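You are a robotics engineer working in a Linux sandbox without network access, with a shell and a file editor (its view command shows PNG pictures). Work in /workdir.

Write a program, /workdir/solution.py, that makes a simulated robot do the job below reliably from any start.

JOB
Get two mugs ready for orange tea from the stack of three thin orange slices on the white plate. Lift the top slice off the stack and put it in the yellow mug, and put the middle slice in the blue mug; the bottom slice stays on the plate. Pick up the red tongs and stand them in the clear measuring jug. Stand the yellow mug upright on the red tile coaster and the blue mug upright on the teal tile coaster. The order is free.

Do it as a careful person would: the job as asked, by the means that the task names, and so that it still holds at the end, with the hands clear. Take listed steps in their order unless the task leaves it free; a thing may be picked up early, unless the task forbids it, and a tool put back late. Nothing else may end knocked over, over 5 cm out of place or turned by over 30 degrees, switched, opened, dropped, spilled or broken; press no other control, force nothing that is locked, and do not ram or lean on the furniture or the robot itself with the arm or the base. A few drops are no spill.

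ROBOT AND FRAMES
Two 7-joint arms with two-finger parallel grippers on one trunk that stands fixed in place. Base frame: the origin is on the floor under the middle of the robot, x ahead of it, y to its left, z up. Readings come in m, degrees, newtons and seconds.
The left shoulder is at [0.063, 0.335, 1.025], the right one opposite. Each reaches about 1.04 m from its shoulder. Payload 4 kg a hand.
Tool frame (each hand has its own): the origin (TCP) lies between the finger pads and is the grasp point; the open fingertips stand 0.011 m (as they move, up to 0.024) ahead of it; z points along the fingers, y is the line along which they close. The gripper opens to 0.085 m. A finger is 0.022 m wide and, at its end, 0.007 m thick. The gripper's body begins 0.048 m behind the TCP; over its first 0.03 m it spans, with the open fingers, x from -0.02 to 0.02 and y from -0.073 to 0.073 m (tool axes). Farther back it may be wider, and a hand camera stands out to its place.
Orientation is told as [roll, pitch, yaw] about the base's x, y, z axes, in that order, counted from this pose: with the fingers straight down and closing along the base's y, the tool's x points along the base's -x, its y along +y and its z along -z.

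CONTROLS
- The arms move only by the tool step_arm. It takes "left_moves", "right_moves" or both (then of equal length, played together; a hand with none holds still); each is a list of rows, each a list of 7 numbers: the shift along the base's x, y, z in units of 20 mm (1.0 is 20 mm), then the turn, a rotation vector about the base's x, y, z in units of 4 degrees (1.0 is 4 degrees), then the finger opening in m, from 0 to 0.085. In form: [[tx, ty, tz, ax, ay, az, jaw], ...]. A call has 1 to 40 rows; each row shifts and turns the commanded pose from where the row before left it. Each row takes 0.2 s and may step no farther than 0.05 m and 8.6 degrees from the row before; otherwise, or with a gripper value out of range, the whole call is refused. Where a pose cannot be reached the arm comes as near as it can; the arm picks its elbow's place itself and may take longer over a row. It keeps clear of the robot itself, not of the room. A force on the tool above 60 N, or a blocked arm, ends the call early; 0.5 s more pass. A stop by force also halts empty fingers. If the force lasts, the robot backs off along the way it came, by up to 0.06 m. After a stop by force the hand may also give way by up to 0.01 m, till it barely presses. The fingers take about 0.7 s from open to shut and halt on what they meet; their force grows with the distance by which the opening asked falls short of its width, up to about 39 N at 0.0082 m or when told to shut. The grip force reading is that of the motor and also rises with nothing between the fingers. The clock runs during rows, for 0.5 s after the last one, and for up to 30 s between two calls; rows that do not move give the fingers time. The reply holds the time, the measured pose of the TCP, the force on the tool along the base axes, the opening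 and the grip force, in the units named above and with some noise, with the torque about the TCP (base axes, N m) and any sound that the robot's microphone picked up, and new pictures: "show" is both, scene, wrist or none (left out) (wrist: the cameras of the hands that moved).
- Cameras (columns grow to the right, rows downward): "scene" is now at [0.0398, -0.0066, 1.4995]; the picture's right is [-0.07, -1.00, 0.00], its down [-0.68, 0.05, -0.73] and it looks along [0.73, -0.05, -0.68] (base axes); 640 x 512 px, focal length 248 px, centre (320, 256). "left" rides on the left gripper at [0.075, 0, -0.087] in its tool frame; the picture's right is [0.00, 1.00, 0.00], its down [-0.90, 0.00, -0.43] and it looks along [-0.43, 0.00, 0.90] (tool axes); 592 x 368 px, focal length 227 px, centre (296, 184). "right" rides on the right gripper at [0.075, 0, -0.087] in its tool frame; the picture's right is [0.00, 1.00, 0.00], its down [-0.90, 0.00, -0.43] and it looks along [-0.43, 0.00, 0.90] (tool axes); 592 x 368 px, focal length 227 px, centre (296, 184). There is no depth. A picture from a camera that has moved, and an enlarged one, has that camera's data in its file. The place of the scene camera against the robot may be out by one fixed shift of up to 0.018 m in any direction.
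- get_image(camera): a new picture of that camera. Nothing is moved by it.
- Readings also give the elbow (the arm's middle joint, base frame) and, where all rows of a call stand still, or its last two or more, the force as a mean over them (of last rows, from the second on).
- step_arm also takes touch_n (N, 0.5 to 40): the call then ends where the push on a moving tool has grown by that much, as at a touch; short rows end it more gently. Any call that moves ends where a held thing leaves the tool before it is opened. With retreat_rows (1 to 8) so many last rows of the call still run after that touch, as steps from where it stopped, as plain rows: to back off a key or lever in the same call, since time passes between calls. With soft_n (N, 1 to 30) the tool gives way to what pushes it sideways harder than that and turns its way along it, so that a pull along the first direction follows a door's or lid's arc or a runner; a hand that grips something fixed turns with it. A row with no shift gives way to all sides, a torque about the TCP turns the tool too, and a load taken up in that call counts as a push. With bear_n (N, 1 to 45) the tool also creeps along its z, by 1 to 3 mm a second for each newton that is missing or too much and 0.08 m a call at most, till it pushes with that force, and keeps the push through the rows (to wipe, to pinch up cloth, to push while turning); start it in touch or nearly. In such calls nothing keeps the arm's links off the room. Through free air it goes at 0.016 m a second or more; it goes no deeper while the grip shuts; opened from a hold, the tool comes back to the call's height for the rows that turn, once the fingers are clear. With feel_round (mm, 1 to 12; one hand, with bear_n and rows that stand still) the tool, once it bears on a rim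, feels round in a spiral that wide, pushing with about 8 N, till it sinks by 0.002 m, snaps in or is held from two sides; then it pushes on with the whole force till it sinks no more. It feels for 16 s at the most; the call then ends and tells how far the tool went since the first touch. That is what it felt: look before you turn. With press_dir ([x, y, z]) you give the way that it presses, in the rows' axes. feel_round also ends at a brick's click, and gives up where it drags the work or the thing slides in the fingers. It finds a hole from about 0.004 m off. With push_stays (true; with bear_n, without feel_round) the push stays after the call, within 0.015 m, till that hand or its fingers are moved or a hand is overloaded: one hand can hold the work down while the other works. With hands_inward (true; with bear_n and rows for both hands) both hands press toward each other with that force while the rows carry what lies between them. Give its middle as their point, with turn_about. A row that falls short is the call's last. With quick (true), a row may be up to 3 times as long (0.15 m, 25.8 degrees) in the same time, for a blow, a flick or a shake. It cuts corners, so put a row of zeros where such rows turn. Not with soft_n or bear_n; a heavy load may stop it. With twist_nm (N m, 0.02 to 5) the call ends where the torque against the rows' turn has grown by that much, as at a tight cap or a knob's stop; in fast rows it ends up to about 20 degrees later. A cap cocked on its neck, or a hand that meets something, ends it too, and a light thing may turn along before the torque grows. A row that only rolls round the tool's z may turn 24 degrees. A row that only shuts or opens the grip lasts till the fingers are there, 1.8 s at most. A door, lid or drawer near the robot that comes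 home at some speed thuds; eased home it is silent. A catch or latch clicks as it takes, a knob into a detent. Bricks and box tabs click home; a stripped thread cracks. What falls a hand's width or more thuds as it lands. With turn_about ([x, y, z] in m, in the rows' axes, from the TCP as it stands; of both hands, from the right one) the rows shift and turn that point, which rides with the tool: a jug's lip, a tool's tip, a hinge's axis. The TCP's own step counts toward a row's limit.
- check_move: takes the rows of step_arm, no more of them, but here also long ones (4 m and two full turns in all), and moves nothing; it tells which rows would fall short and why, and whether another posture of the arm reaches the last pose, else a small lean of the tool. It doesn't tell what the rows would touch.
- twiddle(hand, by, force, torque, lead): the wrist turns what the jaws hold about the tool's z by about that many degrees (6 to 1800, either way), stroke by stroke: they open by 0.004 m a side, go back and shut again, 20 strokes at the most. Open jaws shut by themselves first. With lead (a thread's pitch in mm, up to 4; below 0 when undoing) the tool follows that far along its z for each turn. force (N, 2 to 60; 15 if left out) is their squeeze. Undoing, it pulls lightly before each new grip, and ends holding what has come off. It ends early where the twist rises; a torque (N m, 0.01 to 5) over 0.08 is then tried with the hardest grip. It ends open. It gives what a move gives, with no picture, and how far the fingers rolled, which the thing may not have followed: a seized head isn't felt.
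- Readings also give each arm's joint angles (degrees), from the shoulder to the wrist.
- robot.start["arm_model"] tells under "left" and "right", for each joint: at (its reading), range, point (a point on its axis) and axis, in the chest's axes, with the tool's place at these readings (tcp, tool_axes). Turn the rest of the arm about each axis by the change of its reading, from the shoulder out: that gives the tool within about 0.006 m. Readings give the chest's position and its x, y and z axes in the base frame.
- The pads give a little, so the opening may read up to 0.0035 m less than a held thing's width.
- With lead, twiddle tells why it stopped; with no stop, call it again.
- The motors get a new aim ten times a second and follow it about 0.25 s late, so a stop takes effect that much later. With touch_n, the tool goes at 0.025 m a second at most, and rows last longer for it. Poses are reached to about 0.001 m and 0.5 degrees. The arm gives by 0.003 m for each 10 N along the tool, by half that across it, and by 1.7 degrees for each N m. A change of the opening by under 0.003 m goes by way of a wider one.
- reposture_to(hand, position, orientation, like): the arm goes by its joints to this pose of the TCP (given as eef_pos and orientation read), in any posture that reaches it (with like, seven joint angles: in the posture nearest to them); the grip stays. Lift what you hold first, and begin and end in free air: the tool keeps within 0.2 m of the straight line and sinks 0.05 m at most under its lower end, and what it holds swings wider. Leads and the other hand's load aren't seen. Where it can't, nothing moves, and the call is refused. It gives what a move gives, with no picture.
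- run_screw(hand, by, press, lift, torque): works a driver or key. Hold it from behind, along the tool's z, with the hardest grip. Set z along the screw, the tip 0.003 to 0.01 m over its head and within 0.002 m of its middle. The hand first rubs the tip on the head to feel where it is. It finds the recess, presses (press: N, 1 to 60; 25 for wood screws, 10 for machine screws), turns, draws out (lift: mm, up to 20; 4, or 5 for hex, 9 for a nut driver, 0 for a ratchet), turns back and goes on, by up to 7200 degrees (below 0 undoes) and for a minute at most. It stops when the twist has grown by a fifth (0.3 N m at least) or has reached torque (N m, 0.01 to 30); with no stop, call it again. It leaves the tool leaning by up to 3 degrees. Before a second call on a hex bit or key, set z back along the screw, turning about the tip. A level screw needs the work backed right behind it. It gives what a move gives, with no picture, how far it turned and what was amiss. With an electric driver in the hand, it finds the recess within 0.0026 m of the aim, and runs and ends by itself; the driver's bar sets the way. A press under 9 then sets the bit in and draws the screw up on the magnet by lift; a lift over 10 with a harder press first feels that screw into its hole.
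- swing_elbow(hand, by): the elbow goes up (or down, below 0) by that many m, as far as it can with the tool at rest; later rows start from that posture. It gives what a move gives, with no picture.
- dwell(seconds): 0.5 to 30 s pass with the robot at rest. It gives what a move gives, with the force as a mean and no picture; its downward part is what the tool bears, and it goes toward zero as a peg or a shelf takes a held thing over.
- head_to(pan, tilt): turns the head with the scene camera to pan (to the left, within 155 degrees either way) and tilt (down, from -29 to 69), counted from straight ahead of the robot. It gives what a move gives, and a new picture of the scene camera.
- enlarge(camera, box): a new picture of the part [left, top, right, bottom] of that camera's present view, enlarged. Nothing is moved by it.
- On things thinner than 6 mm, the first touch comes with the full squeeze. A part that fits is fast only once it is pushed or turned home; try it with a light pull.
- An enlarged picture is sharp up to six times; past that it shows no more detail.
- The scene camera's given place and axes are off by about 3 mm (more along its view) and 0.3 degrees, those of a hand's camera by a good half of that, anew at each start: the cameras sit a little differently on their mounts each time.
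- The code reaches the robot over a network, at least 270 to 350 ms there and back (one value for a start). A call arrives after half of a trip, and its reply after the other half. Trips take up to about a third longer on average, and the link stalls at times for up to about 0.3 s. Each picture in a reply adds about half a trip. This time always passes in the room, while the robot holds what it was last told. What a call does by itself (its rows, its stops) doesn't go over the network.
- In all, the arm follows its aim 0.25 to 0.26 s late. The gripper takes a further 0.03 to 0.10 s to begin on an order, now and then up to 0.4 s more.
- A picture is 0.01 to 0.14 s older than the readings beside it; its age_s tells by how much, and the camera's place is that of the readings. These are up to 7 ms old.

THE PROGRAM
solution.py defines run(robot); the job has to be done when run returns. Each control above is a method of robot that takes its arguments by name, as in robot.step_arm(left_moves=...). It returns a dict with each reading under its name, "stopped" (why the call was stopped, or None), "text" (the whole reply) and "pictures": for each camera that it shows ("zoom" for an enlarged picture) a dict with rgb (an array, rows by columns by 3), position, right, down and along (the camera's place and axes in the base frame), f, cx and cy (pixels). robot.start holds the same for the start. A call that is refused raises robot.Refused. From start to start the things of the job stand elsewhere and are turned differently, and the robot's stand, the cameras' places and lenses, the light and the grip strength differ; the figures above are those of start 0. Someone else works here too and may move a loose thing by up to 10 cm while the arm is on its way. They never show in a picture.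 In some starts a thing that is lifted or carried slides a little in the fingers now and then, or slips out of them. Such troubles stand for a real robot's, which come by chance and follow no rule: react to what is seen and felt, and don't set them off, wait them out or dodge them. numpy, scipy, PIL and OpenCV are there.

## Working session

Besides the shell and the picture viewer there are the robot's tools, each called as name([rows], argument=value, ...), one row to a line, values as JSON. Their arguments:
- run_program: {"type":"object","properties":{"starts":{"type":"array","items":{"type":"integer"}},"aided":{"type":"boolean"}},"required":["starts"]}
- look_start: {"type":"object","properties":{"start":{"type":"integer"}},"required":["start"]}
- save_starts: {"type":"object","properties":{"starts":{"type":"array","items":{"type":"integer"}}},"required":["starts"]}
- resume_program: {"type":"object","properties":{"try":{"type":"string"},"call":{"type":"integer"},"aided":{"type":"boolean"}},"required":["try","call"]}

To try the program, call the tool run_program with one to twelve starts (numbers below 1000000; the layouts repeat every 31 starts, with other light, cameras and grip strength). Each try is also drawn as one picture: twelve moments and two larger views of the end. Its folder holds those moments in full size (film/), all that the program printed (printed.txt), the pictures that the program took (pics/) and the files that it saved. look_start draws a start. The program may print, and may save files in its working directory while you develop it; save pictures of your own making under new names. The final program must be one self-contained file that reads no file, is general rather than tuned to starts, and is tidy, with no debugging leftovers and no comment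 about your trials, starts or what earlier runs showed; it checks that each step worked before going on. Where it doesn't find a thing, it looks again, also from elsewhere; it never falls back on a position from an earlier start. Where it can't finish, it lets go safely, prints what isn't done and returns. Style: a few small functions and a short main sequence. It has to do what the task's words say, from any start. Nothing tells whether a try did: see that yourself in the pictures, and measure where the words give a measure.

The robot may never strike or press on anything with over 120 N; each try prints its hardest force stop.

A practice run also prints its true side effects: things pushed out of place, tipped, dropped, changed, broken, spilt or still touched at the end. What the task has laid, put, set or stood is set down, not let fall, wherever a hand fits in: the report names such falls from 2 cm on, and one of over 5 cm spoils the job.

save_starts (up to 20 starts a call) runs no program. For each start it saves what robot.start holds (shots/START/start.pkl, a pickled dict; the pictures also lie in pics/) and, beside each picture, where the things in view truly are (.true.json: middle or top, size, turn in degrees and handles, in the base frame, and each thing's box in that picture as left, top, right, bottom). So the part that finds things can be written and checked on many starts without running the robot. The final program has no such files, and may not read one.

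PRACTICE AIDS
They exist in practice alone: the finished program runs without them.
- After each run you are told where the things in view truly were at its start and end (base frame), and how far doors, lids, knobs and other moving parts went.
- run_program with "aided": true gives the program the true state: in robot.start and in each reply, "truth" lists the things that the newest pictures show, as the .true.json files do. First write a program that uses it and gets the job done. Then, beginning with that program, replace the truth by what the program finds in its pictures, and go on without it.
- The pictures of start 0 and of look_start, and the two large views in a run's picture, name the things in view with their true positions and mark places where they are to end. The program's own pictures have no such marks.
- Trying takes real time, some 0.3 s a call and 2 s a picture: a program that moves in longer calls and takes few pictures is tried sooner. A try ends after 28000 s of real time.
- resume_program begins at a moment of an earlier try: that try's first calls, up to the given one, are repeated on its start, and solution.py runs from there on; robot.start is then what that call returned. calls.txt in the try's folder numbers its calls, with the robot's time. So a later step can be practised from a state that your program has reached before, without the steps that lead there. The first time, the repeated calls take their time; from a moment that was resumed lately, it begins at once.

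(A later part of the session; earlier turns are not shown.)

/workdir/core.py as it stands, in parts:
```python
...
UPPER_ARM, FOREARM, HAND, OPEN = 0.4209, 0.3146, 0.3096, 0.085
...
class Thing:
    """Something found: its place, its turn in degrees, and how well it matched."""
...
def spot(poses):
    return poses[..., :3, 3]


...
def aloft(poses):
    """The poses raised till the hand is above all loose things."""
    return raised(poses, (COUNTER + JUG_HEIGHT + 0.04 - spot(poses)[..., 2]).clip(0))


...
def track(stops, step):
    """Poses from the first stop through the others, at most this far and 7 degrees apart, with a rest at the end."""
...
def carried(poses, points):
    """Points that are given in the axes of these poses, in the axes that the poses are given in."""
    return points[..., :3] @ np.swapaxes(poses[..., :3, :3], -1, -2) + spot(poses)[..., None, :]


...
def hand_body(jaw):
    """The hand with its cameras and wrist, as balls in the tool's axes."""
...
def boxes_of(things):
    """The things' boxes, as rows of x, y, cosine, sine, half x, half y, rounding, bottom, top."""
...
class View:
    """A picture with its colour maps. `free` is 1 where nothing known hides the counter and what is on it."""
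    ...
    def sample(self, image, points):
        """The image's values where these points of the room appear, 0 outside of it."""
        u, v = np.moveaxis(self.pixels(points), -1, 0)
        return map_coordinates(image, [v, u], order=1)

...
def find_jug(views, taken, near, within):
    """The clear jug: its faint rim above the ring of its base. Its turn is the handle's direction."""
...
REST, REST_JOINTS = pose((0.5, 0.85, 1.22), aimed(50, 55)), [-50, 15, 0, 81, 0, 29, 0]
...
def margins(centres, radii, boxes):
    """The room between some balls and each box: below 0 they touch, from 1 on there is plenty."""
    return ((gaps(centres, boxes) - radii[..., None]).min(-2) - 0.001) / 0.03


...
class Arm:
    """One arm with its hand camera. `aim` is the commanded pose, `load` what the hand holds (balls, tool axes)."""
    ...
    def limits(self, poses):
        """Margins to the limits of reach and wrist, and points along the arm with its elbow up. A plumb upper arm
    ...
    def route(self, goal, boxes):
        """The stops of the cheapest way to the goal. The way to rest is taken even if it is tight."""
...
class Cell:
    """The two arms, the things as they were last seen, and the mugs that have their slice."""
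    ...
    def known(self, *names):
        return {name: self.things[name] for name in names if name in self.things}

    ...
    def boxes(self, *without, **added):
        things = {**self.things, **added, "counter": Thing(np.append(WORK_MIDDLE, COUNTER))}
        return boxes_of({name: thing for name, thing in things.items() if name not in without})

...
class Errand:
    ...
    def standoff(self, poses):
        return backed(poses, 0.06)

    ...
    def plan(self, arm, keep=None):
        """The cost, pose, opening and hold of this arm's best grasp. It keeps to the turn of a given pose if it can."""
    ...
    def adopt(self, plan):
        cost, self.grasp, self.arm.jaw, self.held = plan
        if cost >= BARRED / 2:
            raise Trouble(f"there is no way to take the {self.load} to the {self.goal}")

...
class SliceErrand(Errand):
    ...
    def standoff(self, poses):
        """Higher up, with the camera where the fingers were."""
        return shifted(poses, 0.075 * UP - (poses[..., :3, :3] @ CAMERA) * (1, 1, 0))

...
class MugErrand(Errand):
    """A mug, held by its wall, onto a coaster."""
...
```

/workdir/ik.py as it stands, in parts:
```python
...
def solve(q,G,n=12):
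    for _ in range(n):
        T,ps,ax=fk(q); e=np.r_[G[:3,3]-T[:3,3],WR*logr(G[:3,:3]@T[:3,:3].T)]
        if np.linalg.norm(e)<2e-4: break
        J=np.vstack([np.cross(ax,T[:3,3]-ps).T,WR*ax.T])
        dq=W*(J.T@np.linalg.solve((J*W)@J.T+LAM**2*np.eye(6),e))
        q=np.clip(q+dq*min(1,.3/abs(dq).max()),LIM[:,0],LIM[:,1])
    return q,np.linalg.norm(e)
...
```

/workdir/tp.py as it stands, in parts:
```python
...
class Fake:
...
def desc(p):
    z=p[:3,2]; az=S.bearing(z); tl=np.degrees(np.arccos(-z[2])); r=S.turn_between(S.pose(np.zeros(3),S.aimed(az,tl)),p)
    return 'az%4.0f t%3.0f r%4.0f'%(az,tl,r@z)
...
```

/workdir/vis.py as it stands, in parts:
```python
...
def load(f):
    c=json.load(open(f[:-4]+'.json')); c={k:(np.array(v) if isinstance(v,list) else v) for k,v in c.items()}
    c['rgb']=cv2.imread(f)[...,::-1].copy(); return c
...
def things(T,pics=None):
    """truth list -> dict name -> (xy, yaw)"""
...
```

run_program(starts=[322,323,324,325,326,327,328,329,330,331,332,333])

```text
start 322: the program ran to its end; ended at 428 s after 154 calls; force stops 0; side effects: none; picture: runs/048_start322/film.png
truly, at the start (base frame, m): orange slice middle [0.515, -0.36, 0.9], turned 90.0 degrees; mug middle [0.478, 0.141, 0.92], turned -89.0 degrees; orange slice middle [0.515, -0.36, 0.892], turned 90.0 degrees; mug middle [0.543, -0.09, 0.92], turned -162.0 degrees; tongs middle [0.731, 0.268, 0.89], turned -53.0 degrees; measuring jug middle [0.47, 0.345, 0.947], turned -110.0 degrees; tile coaster middle [0.843, 0.063, 0.879], turned -4.0 degrees; tile coaster middle [0.768, -0.114, 0.879], turned 76.0 degrees; fruit plate middle [0.532, -0.33, 0.884], turned 90.0 degrees; orange slice middle [0.515, -0.36, 0.884], turned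 90.0 degrees
truly, at the end (base frame, m): orange slice middle [0.84, 0.063, 0.893], turned 40.0 degrees; mug middle [0.828, 0.05, 0.928], turned -136.0 degrees; mug middle [0.751, -0.118, 0.928], turned -166.0 degrees; tongs middle [0.473, 0.319, 1.009], turned 109.0 degrees; measuring jug middle [0.471, 0.346, 0.947], turned -110.0 degrees; tile coaster middle [0.843, 0.063, 0.879], turned -4.0 degrees; tile coaster middle [0.768, -0.114, 0.879], turned 76.0 degrees; coffee bag middle [0.62, -0.99, 0.937], turned 75.0 degrees; repellent bottle middle [0.58, 0.635, 0.953], turned 16.0 degrees; candle jar lid middle [0.675, 0.62, 0.97], turned 90.0 degrees; hand gel bottle middle [0.585, 0.56, 0.975], turned -18.0 degrees; citronella candle jar middle [0.675, 0.62, 0.925], turned 90.0 degrees; tea tin lid middle [0.652, 0.54, 0.948], turned 90.0 degrees
truly, parts that move: plate drawer slides from 0 (shut) to 425 (open) mm: 0 at the start, 0 to 0 on the way, 0 at the end; cutlery top drawer slides from 0 (shut) to 425 (open) mm: 0 at the start, 0 to 0 on the way, 0 at the end; linen top drawer slides from 0 (shut) to 425 (open) mm: 0 at the start, 0 to 0 on the way, 0 at the end
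Not done: nothing

start 323: the program ran to its end; ended at 433 s after 153 calls; force stops 0; side effects: none; picture: runs/048_start323/film.png
truly, at the start (base frame, m): orange slice middle [0.494, -0.41, 0.9], turned 90.0 degrees; mug middle [0.473, 0.079, 0.92], turned -127.0 degrees; orange slice middle [0.494, -0.41, 0.892], turned 90.0 degrees; mug middle [0.446, -0.142, 0.92], turned -93.0 degrees; tongs middle [0.669, 0.25, 0.89], turned -69.0 degrees; measuring jug middle [0.481, 0.281, 0.947], turned -138.0 degrees; tile coaster middle [0.755, 0.038, 0.879], turned -124.0 degrees; tile coaster middle [0.567, -0.096, 0.879], turned 178.0 degrees; fruit plate middle [0.511, -0.38, 0.884], turned 90.0 degrees
truly, at the end (base frame, m): orange slice middle [0.753, 0.038, 0.893], turned 66.0 degrees; mug middle [0.738, 0.029, 0.928], turned -148.0 degrees; mug middle [0.567, -0.116, 0.928], turned -90.0 degrees; tongs middle [0.487, 0.251, 1.008], turned 104.0 degrees; measuring jug middle [0.481, 0.281, 0.947], turned -138.0 degrees; tile coaster middle [0.755, 0.038, 0.879], turned -124.0 degrees; tile coaster middle [0.567, -0.096, 0.879], turned 178.0 degrees; coffee bag middle [0.62, -1.04, 0.937], turned 75.0 degrees; repellent bottle middle [0.58, 0.585, 0.953], turned 16.0 degrees; candle jar lid middle [0.675, 0.57, 0.97], turned 90.0 degrees; hand gel bottle middle [0.585, 0.51, 0.975], turned -18.0 degrees; citronella candle jar middle [0.675, 0.57, 0.925], turned 90.0 degrees
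truly, parts that move: plate drawer slides from 0 (shut) to 425 (open) mm: 0 at the start, 0 to 0 on the way, 0 at the end; cutlery top drawer slides from 0 (shut) to 425 (open) mm: 0 at the start, 0 to 0 on the way, 0 at the end
Not done: nothing

start 324: the program ran to its end; ended at 794 s after 279 calls; force stops 0; side effects: none; picture: runs/048_start324/film.png
truly, at the start (base frame, m): orange slice middle [0.717, -0.41, 0.9], turned 90.0 degrees; mug middle [0.511, -0.016, 0.92], turned -24.0 degrees; orange slice middle [0.717, -0.41, 0.892], turned 90.0 degrees; mug middle [0.674, -0.111, 0.92], turned 89.0 degrees; tongs middle [0.891, 0.092, 0.89], turned -69.0 degrees; measuring jug middle [0.653, 0.292, 0.947], turned 58.0 degrees; tile coaster middle [0.708, 0.081, 0.879], turned 91.0 degrees; tile coaster middle [0.944, -0.138, 0.879], turned 144.0 degrees
truly, at the end (base frame, m): mug middle [0.721, 0.073, 0.928], turned -29.0 degrees; mug middle [0.955, -0.124, 0.928], turned 49.0 degrees; tongs middle [0.685, 0.275, 1.008], turned -165.0 degrees; measuring jug middle [0.653, 0.291, 0.947], turned 58.0 degrees; tile coaster middle [0.708, 0.081, 0.879], turned 91.0 degrees; tile coaster middle [0.944, -0.138, 0.879], turned 144.0 degrees; coffee bag middle [0.62, -1.04, 0.937], turned 75.0 degrees; repellent bottle middle [0.58, 0.585, 0.953], turned 16.0 degrees; candle jar lid middle [0.675, 0.57, 0.97], turned 90.0 degrees; hand gel bottle middle [0.585, 0.51, 0.975], turned -18.0 degrees; citronella candle jar middle [0.675, 0.57, 0.925], turned 90.0 degrees
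truly, parts that move: plate drawer slides from 0 (shut) to 425 (open) mm: 0 at the start, 0 to 0 on the way, 0 at the end; cutlery top drawer slides from 0 (shut) to 425 (open) mm: 0 at the start, 0 to 0 on the way, 0 at the end; linen top drawer slides from 0 (shut) to 425 (open) mm: 0 at the start, 0 to 0 on the way, 0 at the end
Trouble: the right arm fell short or was stopped: stopped in row 14 (right hand): the held thing left the tool; the commanded pose is now the measured one.
Trouble: the right arm fell short or was stopped: stopped in row 4 (right hand): the held thing left the tool; the commanded pose is now the measured one.
Trouble: the right arm fell short or was stopped: stopped in row 12 (right hand): the held thing left the tool; the commanded pose is now the measured one.
Trouble: the stray slice is not as high as it should be.
Not done: nothing

start 325: the program ran to its end; ended at 901 s after 318 calls; force stops 0; side effects: none; picture: runs/048_start325/film.png
truly, at the start (base frame, m): orange slice middle [0.56, -0.332, 0.9], turned 90.0 degrees; mug middle [0.532, 0.154, 0.92], turned -7.0 degrees; orange slice middle [0.56, -0.332, 0.892], turned 90.0 degrees; mug middle [0.446, -0.081, 0.92], turned -87.0 degrees; tongs middle [0.718, 0.426, 0.89], turned 107.0 degrees; measuring jug middle [0.517, 0.408, 0.947], turned -71.0 degrees; tile coaster middle [0.77, 0.092, 0.879], turned -48.0 degrees; tile coaster middle [0.857, -0.055, 0.879], turned -162.0 degrees
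truly, at the end (base frame, m): orange slice middle [0.766, 0.095, 0.893], turned 5.0 degrees; mug middle [0.783, 0.087, 0.928], turned -27.0 degrees; mug middle [0.87, -0.067, 0.928], turned -40.0 degrees; tongs middle [0.525, 0.383, 1.009], turned 130.0 degrees; measuring jug middle [0.517, 0.408, 0.947], turned -70.0 degrees; tile coaster middle [0.77, 0.092, 0.879], turned -48.0 degrees; tile coaster middle [0.857, -0.055, 0.879], turned -162.0 degrees; repellent bottle middle [0.58, 0.735, 0.953], turned 16.0 degrees; coffee bag middle [0.62, -0.89, 0.937], turned 75.0 degrees; candle jar lid middle [0.675, 0.72, 0.97], turned 90.0 degrees; hand gel bottle middle [0.585, 0.66, 0.975], turned -18.0 degrees; citronella candle jar middle [0.675, 0.72, 0.925], turned 90.0 degrees; tea tin lid middle [0.652, 0.64, 0.948], turned 90.0 degrees; tea tin middle [0.652, 0.64, 0.914], turned 90.0 degrees; rattan tray middle [0.72, 0.69, 0.902], turned -180.0 degrees; wrapped papaya gift soap middle [0.79, -0.91, 0.885], turned -165.0 degrees
truly, parts that move: cutlery top drawer slides from 0 (shut) to 425 (open) mm: 0 at the start, 0 to 0 on the way, 0 at the end; plate drawer slides from 0 (shut) to 425 (open) mm: 0 at the start, 0 to 0 on the way, 0 at the end
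Trouble: the slice is not between the fingers.
Trouble: the right arm fell short or was stopped: stopped in row 21 (right hand): the held thing left the tool; the commanded pose is now the measured one.
Trouble: the yellow mug has slid down in the fingers.
Trouble: the yellow mug has slid down in the fingers.
Trouble: the tongs do not come down on the jug's floor.
Not done: nothing

start 326: the program ran to its end; ended at 887 s after 308 calls; force stops 0; side effects: none; picture: runs/048_start326/film.png
truly, at the start (base frame, m): orange slice middle [0.593, -0.31, 0.9], turned 90.0 degrees; mug middle [0.527, 0.213, 0.92], turned -4.0 degrees; orange slice middle [0.593, -0.31, 0.892], turned 90.0 degrees; mug middle [0.573, -0.046, 0.92], turned 175.0 degrees; tongs middle [0.771, 0.381, 0.89], turned 67.0 degrees; measuring jug middle [0.482, 0.432, 0.947], turned 91.0 degrees; tile coaster middle [0.835, 0.03, 0.879], turned 119.0 degrees; tile coaster middle [0.818, -0.12, 0.879], turned 68.0 degrees
truly, at the end (base frame, m): orange slice middle [0.831, 0.034, 0.893], turned 29.0 degrees; mug middle [0.842, 0.021, 0.928], turned -51.0 degrees; mug middle [0.799, -0.116, 0.928], turned 169.0 degrees; tongs middle [0.496, 0.455, 1.008], turned -89.0 degrees; measuring jug middle [0.482, 0.431, 0.947], turned 91.0 degrees; tile coaster middle [0.835, 0.03, 0.879], turned 119.0 degrees; tile coaster middle [0.818, -0.12, 0.879], turned 67.0 degrees; coffee bag middle [0.62, -0.94, 0.937], turned 75.0 degrees; repellent bottle middle [0.58, 0.685, 0.953], turned 16.0 degrees; candle jar lid middle [0.675, 0.67, 0.97], turned 90.0 degrees; hand gel bottle middle [0.585, 0.61, 0.975], turned -18.0 degrees; citronella candle jar middle [0.675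, 0.67, 0.925], turned 90.0 degrees; tea tin lid middle [0.652, 0.59, 0.948], turned 90.0 degrees; tea tin middle [0.652, 0.59, 0.914], turned 90.0 degrees; rattan tray middle [0.72, 0.64, 0.902], turned -180.0 degrees
truly, parts that move: plate drawer slides from 0 (shut) to 425 (open) mm: 0 at the start, 0 to 0 on the way, 0 at the end; linen top drawer slides from 0 (shut) to 425 (open) mm: 0 at the start, 0 to 0 on the way, 0 at the end
Trouble: the right arm fell short or was stopped: stopped in row 16 (right hand): the held thing left the tool; the commanded pose is now the measured one.
Trouble: the right arm fell short or was stopped: stopped in row 5 (right hand): the held thing left the tool; the commanded pose is now the measured one.
Trouble: the slice is not between the fingers.
Trouble: the right arm fell short or was stopped: stopped in row 10 (right hand): the held thing left the tool; the commanded pose is now the measured one.
Trouble: the right arm fell short or was stopped: stopped in row 6 (right hand): the held thing left the tool; the commanded pose is now the measured one.
Not done: nothing

start 327: the program ran to its end; ended at 426 s after 154 calls; force stops 0; side effects: measure was pushed out of place; picture: runs/048_start327/film.png
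truly, at the start (base frame, m): orange slice middle [0.56, -0.442, 0.9], turned 90.0 degrees; mug middle [0.509, -0.049, 0.92], turned -173.0 degrees; orange slice middle [0.56, -0.442, 0.892], turned 90.0 degrees; mug middle [0.481, -0.181, 0.92], turned -96.0 degrees; tongs middle [0.825, 0.187, 0.89], turned -95.0 degrees; measuring jug middle [0.503, 0.153, 0.947], turned -146.0 degrees; tile coaster middle [0.711, 0.084, 0.879], turned 9.0 degrees; tile coaster middle [0.691, -0.052, 0.879], turned 77.0 degrees
truly, at the end (base frame, m): mug middle [0.694, 0.083, 0.928], turned 179.0 degrees; orange slice middle [0.69, -0.053, 0.893], turned 126.0 degrees; mug middle [0.695, -0.07, 0.928], turned -72.0 degrees; tongs middle [0.542, 0.089, 1.009], turned 105.0 degrees; measuring jug middle [0.539, 0.117, 0.947], turned -121.0 degrees; tile coaster middle [0.711, 0.084, 0.879], turned 10.0 degrees; tile coaster middle [0.691, -0.052, 0.879], turned 77.0 degrees; coffee bag middle [0.62, -0.99, 0.937], turned 75.0 degrees; repellent bottle middle [0.58, 0.635, 0.953], turned 16.0 degrees; candle jar lid middle [0.675, 0.62, 0.97], turned 90.0 degrees; hand gel bottle middle [0.585, 0.56, 0.975], turned -18.0 degrees; citronella candle jar middle [0.675, 0.62, 0.925], turned 90.0 degrees; tea tin lid middle [0.652, 0.54, 0.948], turned 90.0 degrees
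truly, parts that move: cutlery top drawer slides from 0 (shut) to 425 (open) mm: 0 at the start, 0 to 0 on the way, 0 at the end; plate drawer slides from 0 (shut) to 425 (open) mm: 0 at the start, 0 to 0 on the way, 0 at the end
Not done: nothing

start 328: the program ran to its end; ended at 452 s after 158 calls; force stops 0; side effects: none; picture: runs/048_start328/film.png
truly, at the start (base frame, m): orange slice middle [0.56, -0.414, 0.9], turned 90.0 degrees; mug middle [0.481, 0.026, 0.92], turned -15.0 degrees; orange slice middle [0.56, -0.414, 0.892], turned 90.0 degrees; mug middle [0.544, -0.174, 0.92], turned 53.0 degrees; tongs middle [0.624, 0.135, 0.89], turned -92.0 degrees; measuring jug middle [0.491, 0.311, 0.947], turned -70.0 degrees; tile coaster middle [0.786, 0.1, 0.879], turned 23.0 degrees; tile coaster middle [0.802, -0.289, 0.879], turned 28.0 degrees
truly, at the end (base frame, m): orange slice middle [0.786, 0.099, 0.893], turned 93.0 degrees; mug middle [0.803, 0.096, 0.928], turned -12.0 degrees; mug middle [0.812, -0.277, 0.928], turned 49.0 degrees; tongs middle [0.518, 0.349, 1.009], turned -122.0 degrees; measuring jug middle [0.491, 0.311, 0.947], turned -70.0 degrees; tile coaster middle [0.786, 0.1, 0.879], turned 23.0 degrees; tile coaster middle [0.802, -0.289, 0.879], turned 28.0 degrees; coffee bag middle [0.62, -0.94, 0.937], turned 75.0 degrees; repellent bottle middle [0.58, 0.685, 0.953], turned 16.0 degrees; candle jar lid middle [0.675, 0.67, 0.97], turned 90.0 degrees; hand gel bottle middle [0.585, 0.61, 0.975], turned -18.0 degrees; citronella candle jar middle [0.675, 0.67, 0.925], turned 90.0 degrees; tea tin lid middle [0.652, 0.59, 0.948], turned 90.0 degrees; tea tin middle [0.652, 0.59, 0.914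], turned 90.0 degrees; rattan tray middle [0.72, 0.64, 0.902], turned -180.0 degrees
truly, parts that move: cutlery top drawer slides from 0 (shut) to 425 (open) mm: 0 at the start, 0 to 0 on the way, 0 at the end; plate drawer slides from 0 (shut) to 425 (open) mm: 0 at the start, 0 to 0 on the way, 0 at the end; linen top drawer slides from 0 (shut) to 425 (open) mm: 0 at the start, 0 to 0 on the way, 0 at the end
Trouble: the right arm fell short or was stopped: stopped in row 14 (right hand): the held thing left the tool; the commanded pose is now the measured one.
Not done: nothing

start 329: the program ran to its end; ended at 429 s after 154 calls; force stops 0; side effects: none; picture: runs/048_start329/film.png
truly, at the start (base frame, m): orange slice middle [0.669, -0.36, 0.9], turned 90.0 degrees; mug middle [0.57, 0.07, 0.92], turned -173.0 degrees; orange slice middle [0.669, -0.36, 0.892], turned 90.0 degrees; mug middle [0.477, -0.203, 0.92], turned -61.0 degrees; tongs middle [0.773, 0.303, 0.89], turned -46.0 degrees; measuring jug middle [0.567, 0.226, 0.947], turned 100.0 degrees; tile coaster middle [0.799, -0.09, 0.879], turned 158.0 degrees; tile coaster middle [0.887, -0.254, 0.879], turned -166.0 degrees
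truly, at the end (base frame, m): mug middle [0.781, -0.089, 0.928], turned 179.0 degrees; mug middle [0.905, -0.262, 0.928], turned -29.0 degrees; tongs middle [0.6, 0.239, 1.009], turned -116.0 degrees; measuring jug middle [0.568, 0.226, 0.947], turned 100.0 degrees; tile coaster middle [0.799, -0.09, 0.879], turned 158.0 degrees; tile coaster middle [0.887, -0.254, 0.879], turned -166.0 degrees; coffee bag middle [0.62, -0.99, 0.937], turned 75.0 degrees; repellent bottle middle [0.58, 0.635, 0.953], turned 16.0 degrees; candle jar lid middle [0.675, 0.62, 0.97], turned 90.0 degrees; hand gel bottle middle [0.585, 0.56, 0.975], turned -18.0 degrees; citronella candle jar middle [0.675, 0.62, 0.925], turned 90.0 degrees; tea tin lid middle [0.652, 0.54, 0.948], turned 90.0 degrees
truly, parts that move: plate drawer slides from 0 (shut) to 425 (open) mm: 0 at the start, 0 to 0 on the way, 0 at the end; cutlery top drawer slides from 0 (shut) to 425 (open) mm: 0 at the start, 0 to 0 on the way, 0 at the end
Not done: nothing

start 330: the program ran to its end; ended at 1174 s after 398 calls; force stops 0; side effects: none; picture: runs/048_start330/film.png
truly, at the start (base frame, m): orange slice middle [0.754, -0.16, 0.9], turned 90.0 degrees; mug middle [0.7, 0.399, 0.92], turned -8.0 degrees; orange slice middle [0.754, -0.16, 0.892], turned 90.0 degrees; mug middle [0.581, -0.046, 0.92], turned -48.0 degrees; tongs middle [0.811, 0.534, 0.89], turned 161.0 degrees; measuring jug middle [0.504, 0.539, 0.947], turned -163.0 degrees; tile coaster middle [1.036, 0.122, 0.879], turned -92.0 degrees; tile coaster middle [1.009, -0.004, 0.879], turned 94.0 degrees
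truly, at the end (base frame, m): mug middle [1.053, 0.115, 0.928], turned -18.0 degrees; mug middle [1.022, -0.009, 0.928], turned -14.0 degrees; tongs middle [0.539, 0.572, 1.006], turned 82.0 degrees; measuring jug middle [0.504, 0.538, 0.947], turned -163.0 degrees; tile coaster middle [1.036, 0.122, 0.879], turned -92.0 degrees; tile coaster middle [1.009, -0.004, 0.879], turned 94.0 degrees; repellent bottle middle [0.58, 0.835, 0.953], turned 16.0 degrees; hand gel bottle middle [0.585, 0.76, 0.975], turned -18.0 degrees; candle jar lid middle [0.675, 0.82, 0.97], turned 90.0 degrees; coffee bag middle [0.62, -0.79, 0.937], turned 75.0 degrees; tea tin lid middle [0.652, 0.74, 0.948], turned 90.0 degrees; citronella candle jar middle [0.675, 0.82, 0.925], turned 90.0 degrees; tea tin middle [0.652, 0.74, 0.914], turned 90.0 degrees; rattan tray middle [0.72, 0.79, 0.902], turned -180.0 degrees; gift basket middle [0.7, -1.0, 0.897], turned 94.0 degrees; wrapped papaya gift soap middle [0.79, -0.81, 0.885], turned -165.0 degrees
truly, parts that move: linen top drawer slides from 0 (shut) to 425 (open) mm: 0 at the start, 0 to 0 on the way, 0 at the end; plate drawer slides from 0 (shut) to 425 (open) mm: 0 at the start, 0 to 0 on the way, 0 at the end
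Trouble: the hand camera does not find the yellow mug.
Trouble: there is no way to take the stack to the yellow mug.
Trouble: the left arm fell short or was stopped: stopped in row 8 (left hand): the held thing left the tool; the commanded pose is now the measured one.
Trouble: there is no way to take the stack to the yellow mug.
Trouble: the yellow mug has slid down in the fingers.
Trouble: there is no way to take the stack to the yellow mug.
Trouble: the right arm fell short or was stopped: stopped in row 6 (right hand): the held thing left the tool; the commanded pose is now the measured one.
Trouble: the left arm fell short or was stopped: stopped in row 8 (left hand): the held thing left the tool; the commanded pose is now the measured one.
Trouble: the left arm fell short or was stopped: stopped in row 17 (left hand): the held thing left the tool; the commanded pose is now the measured one.
Not done: nothing

start 331: the program ran to its end; ended at 579 s after 201 calls; force stops 0; side effects: none; picture: runs/048_start331/film.png
truly, at the start (base frame, m): orange slice middle [0.734, -0.31, 0.9], turned 90.0 degrees; mug middle [0.626, 0.058, 0.92], turned -179.0 degrees; orange slice middle [0.734, -0.31, 0.892], turned 90.0 degrees; mug middle [0.546, -0.088, 0.92], turned 96.0 degrees; tongs middle [0.909, 0.278, 0.89], turned -161.0 degrees; measuring jug middle [0.652, 0.225, 0.947], turned -167.0 degrees; tile coaster middle [0.972, 0.101, 0.879], turned 5.0 degrees; tile coaster middle [0.803, -0.027, 0.879], turned -141.0 degrees
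truly, at the end (base frame, m): orange slice middle [0.963, 0.099, 0.893], turned 73.0 degrees; mug middle [0.947, 0.105, 0.928], turned 157.0 degrees; orange slice middle [0.804, -0.029, 0.893], turned 136.0 degrees; mug middle [0.789, -0.018, 0.928], turned 144.0 degrees; tongs middle [0.697, 0.21, 1.006], turned -55.0 degrees; measuring jug middle [0.652, 0.225, 0.947], turned -167.0 degrees; tile coaster middle [0.972, 0.101, 0.879], turned 5.0 degrees; tile coaster middle [0.803, -0.027, 0.879], turned -141.0 degrees; coffee bag middle [0.62, -0.94, 0.937], turned 75.0 degrees; repellent bottle middle [0.58, 0.685, 0.953], turned 16.0 degrees; candle jar lid middle [0.675, 0.67, 0.97], turned 90.0 degrees; hand gel bottle middle [0.585, 0.61, 0.975], turned -18.0 degrees; citronella candle jar middle [0.675, 0.67, 0.925], turned 90.0 degrees; tea tin lid middle [0.652, 0.59, 0.948], turned 90.0 degrees; tea tin middle [0.652, 0.59, 0.914], turned 90.0 degrees
truly, parts that move: plate drawer slides from 0 (shut) to 425 (open) mm: 0 at the start, 0 to 0 on the way, 0 at the end
Trouble: a finger met the blue mug.
Trouble: the tongs are not under the fingers.
Not done: nothing

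start 332: the program ran to its end; ended at 523 s after 183 calls; force stops 0; side effects: none; picture: runs/048_start332/film.png
truly, at the start (base frame, m): orange slice middle [0.56, -0.45, 0.9], turned 90.0 degrees; mug middle [0.546, 0.055, 0.92], turned -134.0 degrees; orange slice middle [0.56, -0.45, 0.892], turned 90.0 degrees; mug middle [0.485, -0.171, 0.92], turned 59.0 degrees; tongs middle [0.754, 0.246, 0.89], turned 5.0 degrees; measuring jug middle [0.476, 0.262, 0.947], turned 16.0 degrees; tile coaster middle [0.797, -0.178, 0.879], turned 38.0 degrees; tile coaster middle [0.702, -0.011, 0.879], turned 105.0 degrees
truly, at the end (base frame, m): mug middle [0.783, -0.19, 0.928], turned -134.0 degrees; orange slice middle [0.7, -0.014, 0.893], turned 111.0 degrees; mug middle [0.702, 0.004, 0.928], turned 84.0 degrees; tongs middle [0.448, 0.221, 1.008], turned 90.0 degrees; measuring jug middle [0.476, 0.262, 0.947], turned 16.0 degrees; tile coaster middle [0.797, -0.178, 0.879], turned 38.0 degrees; tile coaster middle [0.702, -0.011, 0.879], turned 105.0 degrees; coffee bag middle [0.62, -0.99, 0.937], turned 75.0 degrees; repellent bottle middle [0.58, 0.635, 0.953], turned 16.0 degrees; candle jar lid middle [0.675, 0.62, 0.97], turned 90.0 degrees; hand gel bottle middle [0.585, 0.56, 0.975], turned -18.0 degrees; citronella candle jar middle [0.675, 0.62, 0.925], turned 90.0 degrees; tea tin lid middle [0.652, 0.54, 0.948], turned 90.0 degrees
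truly, parts that move: cutlery top drawer slides from 0 (shut) to 425 (open) mm: 0 at the start, 0 to 0 on the way, 0 at the end; plate drawer slides from 0 (shut) to 425 (open) mm: 0 at the start, 0 to 0 on the way, 0 at the end; linen top drawer slides from 0 (shut) to 425 (open) mm: 0 at the start, 0 to 0 on the way, 0 at the end
Trouble: the yellow mug has slid down in the fingers.
Not done: nothing

start 333: the program ran to its end; ended at 425 s after 154 calls; force stops 0; side effects: none; picture: runs/048_start333/film.png
truly, at the start (base frame, m): orange slice middle [0.56, -0.454, 0.9], turned 90.0 degrees; mug middle [0.53, 0.037, 0.92], turned -52.0 degrees; orange slice middle [0.56, -0.454, 0.892], turned 90.0 degrees; mug middle [0.508, -0.237, 0.92], turned -169.0 degrees; tongs middle [0.861, 0.053, 0.89], turned -165.0 degrees; measuring jug middle [0.621, 0.226, 0.947], turned 148.0 degrees; tile coaster middle [0.821, -0.184, 0.879], turned -61.0 degrees; tile coaster middle [0.771, -0.38, 0.879], turned 64.0 degrees
truly, at the end (base frame, m): mug middle [0.832, -0.197, 0.928], turned -52.0 degrees; mug middle [0.753, -0.382, 0.928], turned -165.0 degrees; tongs middle [0.647, 0.255, 1.011], turned 46.0 degrees; measuring jug middle [0.62, 0.226, 0.947], turned 148.0 degrees; tile coaster middle [0.821, -0.184, 0.879], turned -61.0 degrees; tile coaster middle [0.771, -0.38, 0.879], turned 64.0 degrees; coffee bag middle [0.62, -0.99, 0.937], turned 75.0 degrees; repellent bottle middle [0.58, 0.635, 0.953], turned 16.0 degrees; candle jar lid middle [0.675, 0.62, 0.97], turned 90.0 degrees; hand gel bottle middle [0.585, 0.56, 0.975], turned -18.0 degrees; citronella candle jar middle [0.675, 0.62, 0.925], turned 90.0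 degrees; tea tin lid middle [0.652, 0.54, 0.948], turned 90.0 degrees
truly, parts that move: cutlery top drawer slides from 0 (shut) to 425 (open) mm: 0 at the start, 0 to 0 on the way, 0 at the end; plate drawer slides from 0 (shut) to 425 (open) mm: 0 at the start, 0 to 0 on the way, 0 at the end
Not done: nothing
```

```bash
cd /workdir; cat > jugtrack.py <<'EOF'
import json,glob,sys,numpy as np,core as S
from PIL import Image
d=sys.argv[1]; near=np.array([float(sys.argv[2]),float(sys.argv[3]),.875]); cast={}
for f in sorted(glob.glob(d+'/pics/*.json')):
    n=f.split('/')[-1][:-5]; side=n.split('_')[1]
    if side=='scene' or n.startswith('000'): continue
    p=json.load(open(f)); p['rgb']=np.array(Image.open(f[:-5]+'.png').convert('RGB'))
    v=S.View(p,cast=0.0)
    vis=v.sample(np.ones_like(v.free),near[None])[0]
    j=S.find_jug([v],S.boxes_of({}),near,.1) if vis else None
    print(n,np.round(p['position'],3),np.round(p['along'],2),'' if j is None or j.match<.2 else '%s %.0f m%.2f'%(j.at[:2].round(3),j.turn,j.match))
EOF
python jugtrack.py runs/048_start327 0.515 0.16 | awk '{print}' | cut -c1-100
```

```text
005_left [0.522 0.338 1.346] [-0.3   0.   -0.95] [0.514 0.163] -66 m0.36
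005_right [ 0.523 -0.341  1.347] [-0.3   0.   -0.95] 
006_left [0.612 0.186 1.364] [-0.11  0.   -0.99] [0.51 0.16] -144 m0.42
006_right [ 0.616 -0.188  1.368] [-0.12 -0.   -0.99] [0.522 0.16 ] -150 m0.29
007_left [0.717 0.258 1.378] [ 0.22  0.   -0.98] 
007_right [ 0.718 -0.259  1.376] [ 0.22  0.   -0.98] 
014_right [ 0.562 -0.441  1.15 ] [-0.41 -0.11 -0.9 ] 
017_right [ 0.558 -0.44   1.075] [-0.41 -0.11 -0.9 ] 
032_right [ 0.707 -0.018  1.098] [-0.41 -0.11 -0.9 ] 
037_right [ 0.599 -0.029  1.079] [-0.41 -0.11 -0.9 ] 
041_right [ 0.525 -0.048  1.154] [-0.41 -0.11 -0.9 ] 
048_left [0.522 0.34  1.346] [-0.3  -0.   -0.96] [0.514 0.163] -66 m0.35
048_right [ 0.523 -0.34   1.347] [-0.3  -0.   -0.95] 
049_left [0.611 0.19  1.368] [-0.11  0.   -0.99] [0.51 0.16] -144 m0.42
049_right [ 0.614 -0.189  1.367] [-0.11  0.   -0.99] [0.516 0.16 ] -93 m0.31
050_left [0.714 0.26  1.375] [ 0.22  0.   -0.98] 
050_right [ 0.714 -0.26   1.375] [ 0.22  0.   -0.98] 
058_right [ 0.561 -0.441  1.148] [-0.22 -0.37 -0.9 ] 
060_right [ 0.562 -0.441  1.072] [-0.22 -0.37 -0.9 ] 
075_right [ 0.629 -0.064  1.096] [-0.21 -0.37 -0.9 ] 
078_right [ 0.523 -0.093  1.076] [-0.21 -0.37 -0.9 ] 
082_right [ 0.487 -0.158  1.152] [-0.21 -0.37 -0.9 ] 
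089_left [0.522 0.339 1.346] [-0.3   0.   -0.95] [0.514 0.162] -66 m0.36
089_right [ 0.523 -0.34   1.346] [-0.3   0.   -0.95] 
090_left [0.61  0.192 1.367] [-0.12  0.   -0.99] [0.511 0.16 ] -144 m0.41
090_right [ 0.614 -0.192  1.367] [-0.11  0.   -0.99] [0.522 0.16 ] -150 m0.31
091_left [0.712 0.259 1.377] [ 0.22 -0.   -0.98] 
091_right [ 0.719 -0.261  1.372] [ 0.22 -0.   -0.98] 
098_left [ 0.53  -0.048  1.171] [-0.01 -0.   -1.  ] [0.531 0.11 ] -147 m0.28
100_left [ 0.532 -0.043  1.105] [-0.01 -0.   -1.  ] 
107_left [ 0.552 -0.027  1.091] [-0.01 -0.   -1.  ] 
109_left [0.608 0.011 1.092] [-0. -0. -1.] 
110_left [0.608 0.011 1.092] [-0. -0. -1.] 
121_left [0.522 0.339 1.346] [-0.3   0.   -0.95] [0.544 0.127] -126 m0.37
121_right [ 0.523 -0.34   1.347] [-0.3   0.01 -0.96] 
122_left [0.612 0.188 1.366] [-0.12 -0.   -0.99] [0.542 0.126] -120 m0.41
122_right [ 0.613 -0.189  1.367] [-0.11 -0.   -0.99] [0.547 0.128] -126 m0.35
124_left [0.715 0.26  1.374] [ 0.22  0.   -0.98] 
124_right [ 0.715 -0.262  1.372] [ 0.22 -0.   -0.98] 
130_left [ 0.479 -0.14   1.174] [ 0.02 -0.16 -0.99] 
132_left [ 0.482 -0.141  1.108] [ 0.02 -0.16 -0.99] 
139_left [ 0.486 -0.176  1.097] [ 0.02 -0.16 -0.99] 
141_left [ 0.565 -0.135  1.1  ] [ 0.05 -0.15 -0.99] 
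142_left [ 0.565 -0.135  1.1  ] [ 0.05 -0.15 -0.99] 
153_left [0.522 0.339 1.346] [-0.3   0.   -0.95] [0.544 0.125] -126 m0.39
153_right [ 0.524 -0.341  1.347] [-0.3   0.   -0.95] 
154_left [0.612 0.191 1.369] [-0.11 -0.   -0.99] [0.542 0.126] -120 m0.42
154_right [ 0.612 -0.19   1.365] [-0.11  0.   -0.99] [0.548 0.126] -126 m0.35
155_left [0.715 0.262 1.374] [ 0.22  0.   -0.98] [0.544 0.132] -24 m0.20
155_right [ 0.716 -0.26   1.375] [ 0.21 -0.   -0.98] 
161_left [0.776 0.356 1.121] [ 0.19 -0.67 -0.72] 
163_left [0.775 0.34  1.054] [ 0.19 -0.67 -0.72] 
165_left [0.793 0.32  1.007] [ 0.19 -0.66 -0.72] 
171_left [0.793 0.323 1.009] [ 0.19 -0.67 -0.72] 
173_left [0.661 0.276 1.306] [ 0.18 -0.76 -0.63] [0.499 0.07 ] -162 m0.24
174_left [0.661 0.276 1.306] [ 0.18 -0.76 -0.63] [0.499 0.069] -159 m0.24
177_left [0.541 0.148 1.347] [ 0.14 -0.52 -0.84] 
179_zoom [ 0.037 -0.005  1.495] [ 0.7  -0.04 -0.72] [0.534 0.134] -90 m0.30
189_left [0.522 0.339 1.347] [-0.3   0.   -0.95] [0.544 0.126] -54 m0.37
189_right [ 0.523 -0.34   1.347] [-0.3   0.   -0.95] 
190_left [0.614 0.187 1.371] [-0.11 -0.   -0.99] [0.542 0.126] -87 m0.40
190_right [ 0.613 -0.19   1.365] [-0.12  0.   -0.99] [0.546 0.13 ] -108 m0.29
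191_left [0.716 0.259 1.375] [ 0.21  0.   -0.98] 
191_right [ 0.716 -0.258  1.375] [ 0.22 -0.   -0.98] 
```

View /workdir/runs/048_start327/film.png

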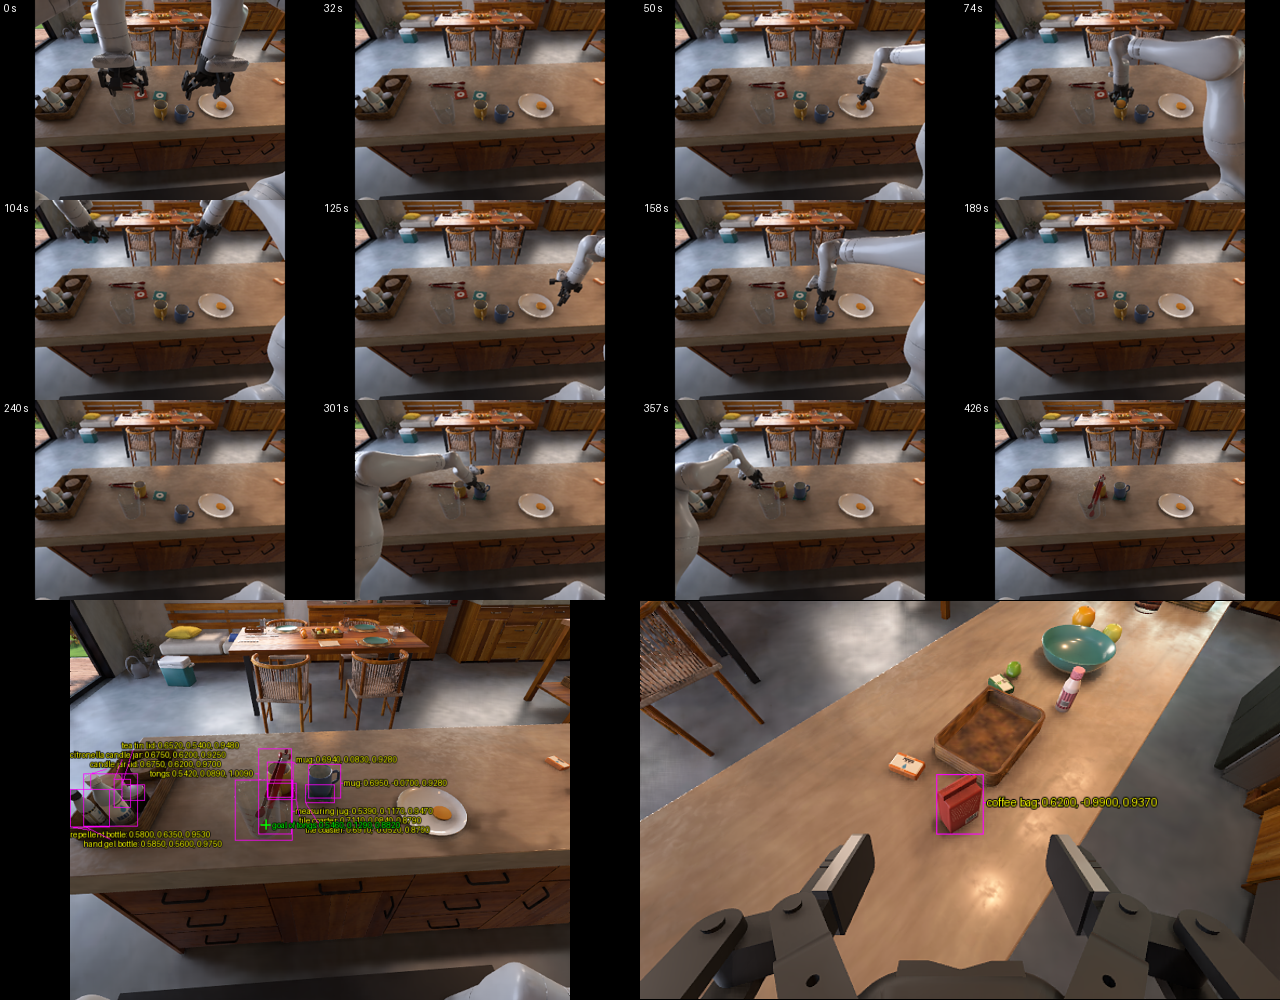

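```bash
cd /workdir && sed -n 66,84p runs/048_start327/calls.txt | tr '\n' ';'; echo; ls runs/048_start327/film; cat > h3.py <<'EOF'
import numpy as np,core as S,pickle,ik
from core import *
from tp import Fake,desc
np.set_printoptions(linewidth=200,precision=3,suppress=True)
L=pickle.load(open('layouts.pkl','rb'))[17]
cell=S.Cell.__new__(S.Cell); cell.arms=[S.Arm(Fake(),h) for h in('left','right')]; cell.filled=set()
cell.things={k:S.Thing(v[0].copy(),v[1]) for k,v in L.items()}; print(cell.things['jug'],cell.things['yellow mug'])
e=MugErrand(cell,'yellow mug','red coaster',''); e.arm=arm=cell.arms[0]; arm.aim=arm.rest; e.adopt(e.plan(arm)); print(desc(e.grasp),spot(e.grasp))
B=cell.boxes(); w=arm.route(aloft(e.standoff(e.grasp)),B); print(spot(w))
P=track([arm.aim,*w],.04); hb=hand_body(OPEN); J=boxes_of(cell.known('jug'))
q=np.radians(REST_JOINTS)
for p in P:
    q=ik.solve(q,p)[0]
    print(spot(p),margins(carried(p,hb),hb[:,3],J)*.03+.001,np.degrees(q).round(0),arm.limits(p)[0].clip(max=2).round(1))
EOF
python h3.py
```

```text
66 181.8 s step_arm;67 184.1 s step_arm;68 188.8 s step_arm;69 191.6 s reposture_to;70 198.3 s step_arm;71 199.4 s swing_elbow;72 200.4 s step_arm;73 204.8 s step_arm;74 205.8 s step_arm;75 207.5 s step_arm;76 209.5 s step_arm;77 212.3 s step_arm;78 213.8 s step_arm;79 215.8 s step_arm;80 216.8 s step_arm;81 219.1 s step_arm;82 220.2 s step_arm;83 221.4 s step_arm;84 224.8 s step_arm;
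00_0s.png
01_32s.png
02_50s.png
03_74s.png
04_104s.png
05_125s.png
06_158s.png
07_189s.png
08_240s.png
09_301s.png
10_357s.png
11_426s.png
Thing(at=array([0.515, 0.161, 0.875]), turn=-146.0, match=0.0) Thing(at=array([ 0.527, -0.047,  0.875]), turn=-173.0, match=0.0)
az  24 t 25 r   0 [ 0.527 -0.047  0.94 ]
[[ 0.681  0.579  1.172]
 [ 0.553  0.215  1.108]
 [ 0.504 -0.057  1.06 ]]
[0.5  0.85 1.22] [0.55  0.575] [-50.  16.   0.  80.   0.  29.  -0.] [2.  2.  1.4 2.  2.  0.7 0.7 0.7 0.7 2. ]
[0.52  0.82  1.215] [0.524 0.547] [-44.  15.   2.  81.   5.  30.  -6.] [2.  2.  1.3 2.  2.  0.7 0.7 0.7 0.7 2. ]
[0.54  0.79  1.209] [0.499 0.521] [-38.  15.   4.  82.   9.  31. -12.] [2.  2.  1.3 2.  2.  0.8 0.8 0.8 0.8 2. ]
[0.56  0.76  1.204] [0.474 0.495] [-33.  15.   5.  82.  13.  32. -18.] [2.  2.  1.3 2.  2.  0.8 0.8 0.8 0.8 2. ]
[0.58  0.729 1.199] [0.451 0.465] [-27.  15.   6.  82.  17.  34. -23.] [2.  2.  1.3 2.  2.  0.9 0.9 0.9 0.9 1.9]
[0.601 0.699 1.193] [0.425 0.436] [-23.  16.   7.  81.  20.  36. -28.] [2.  2.  1.4 2.  2.  0.9 0.9 0.9 0.9 1.6]
[0.621 0.669 1.188] [0.399 0.408] [-18.  17.   7.  80.  23.  39. -32.] [2.  2.  1.5 2.  2.  1.  1.  1.  1.  1.6]
[0.641 0.639 1.183] [0.374 0.381] [-14.  18.   7.  79.  25.  41. -36.] [2.  2.  1.6 2.  2.  1.1 1.1 1.1 1.1 1.5]
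[0.661 0.609 1.177] [0.351 0.355] [-11.  20.   7.  76.  26.  44. -38.] [2.  2.  1.7 2.  2.  1.1 1.1 1.1 1.1 1.5]
[0.681 0.579 1.172] [0.329 0.331] [ -8.  22.   7.  74.  27.  47. -41.] [2.  2.  1.9 2.  2.  1.2 1.2 1.2 1.2 1.4]
[0.668 0.542 1.166] [0.296 0.298] [ -4.  19.   7.  77.  29.  48. -44.] [2.  2.  1.7 2.  2.  1.2 1.2 1.2 1.2 1.4]
[0.655 0.506 1.159] [0.263 0.267] [ -0.  17.   6.  81.  30.  49. -47.] [2.  2.  1.5 2.  2.  1.3 1.3 1.3 1.3 1.4]
[0.643 0.47  1.153] [0.233 0.237] [  4.  16.   6.  83.  32.  51. -51.] [2.  2.  1.4 2.  2.  1.3 1.3 1.3 1.3 1.3]
[0.63  0.433 1.146] [0.204 0.209] [  7.  14.   5.  85.  33.  53. -54.] [2.  2.  1.3 2.  2.  1.3 1.3 1.3 1.3 1.3]
[0.617 0.397 1.14 ] [0.178 0.184] [ 11.  13.   3.  87.  34.  55. -58.] [2.  2.  1.2 2.  2.  1.4 1.4 1.4 1.4 1.3]
[0.604 0.361 1.134] [0.156 0.162] [ 14.  13.   2.  88.  35.  57. -61.] [2.  2.  1.1 2.  2.  1.4 1.4 1.4 1.4 1.2]
[0.591 0.324 1.127] [0.136 0.129] [ 18.  12.   1.  89.  35.  59. -65.] [2.  2.  1.1 2.  2.  1.5 1.5 1.5 1.5 1.2]
[0.578 0.288 1.121] [0.106 0.1  ] [ 21.  13.  -1.  89.  35.  62. -68.] [2.  2.  1.1 2.  2.  1.6 1.6 1.6 1.6 1.1]
[0.565 0.252 1.114] [0.085 0.081] [ 24.  13.  -3.  89.  35.  64. -71.] [2.  2.  1.2 2.  2.  1.6 1.6 1.6 1.6 1.1]
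[0.553 0.215 1.108] [0.073 0.073] [ 28.  14.  -4.  89.  35.  66. -74.] [2.  2.  1.3 2.  2.  1.7 1.7 1.7 1.7 1.1]
[0.546 0.181 1.102] [0.067 0.074] [ 30.  16.  -6.  87.  35.  68. -77.] [2.  2.  1.4 2.  2.  1.7 1.7 1.7 1.7 1. ]
[0.54  0.147 1.096] [0.062 0.064] [ 33.  18.  -7.  84.  34.  70. -79.] [2.  2.  1.6 2.  2.  1.7 1.7 1.7 1.7 1. ]
[0.534 0.113 1.09 ] [0.057 0.057] [ 36.  20.  -8.  82.  34.  72. -80.] [2.  2.  1.8 2.  2.  1.8 1.8 1.8 1.8 1. ]
[0.528 0.079 1.084] [0.051 0.053] [ 38.  23.  -9.  79.  33.  74. -82.] [2.  2.  2.  2.  2.  1.8 1.8 1.8 1.8 1. ]
[0.522 0.045 1.078] [0.048 0.059] [ 41.  25. -10.  75.  33.  75. -83.] [2.  2.  2.  2.  2.  1.9 1.9 1.9 1.9 1. ]
[0.516 0.011 1.072] [0.063 0.074] [ 43.  28. -10.  71.  32.  77. -84.] [2.  2.  2.  2.  2.  1.9 1.9 1.9 1.9 1. ]
[ 0.51  -0.023  1.066] [0.086 0.094] [ 45.  31. -11.  67.  32.  79. -85.] [2.  2.  2.  2.  2.  1.9 1.9 1.9 1.9 1. ]
[ 0.504 -0.057  1.06 ] [0.115 0.12 ] [ 48.  34. -11.  62.  32.  81. -85.] [2. 2. 2. 2. 2. 2. 2. 2. 2. 1.]
[ 0.504 -0.057  1.06 ] [0.115 0.12 ] [ 48.  34. -11.  62.  32.  81. -85.] [2. 2. 2. 2. 2. 2. 2. 2. 2. 1.]
```

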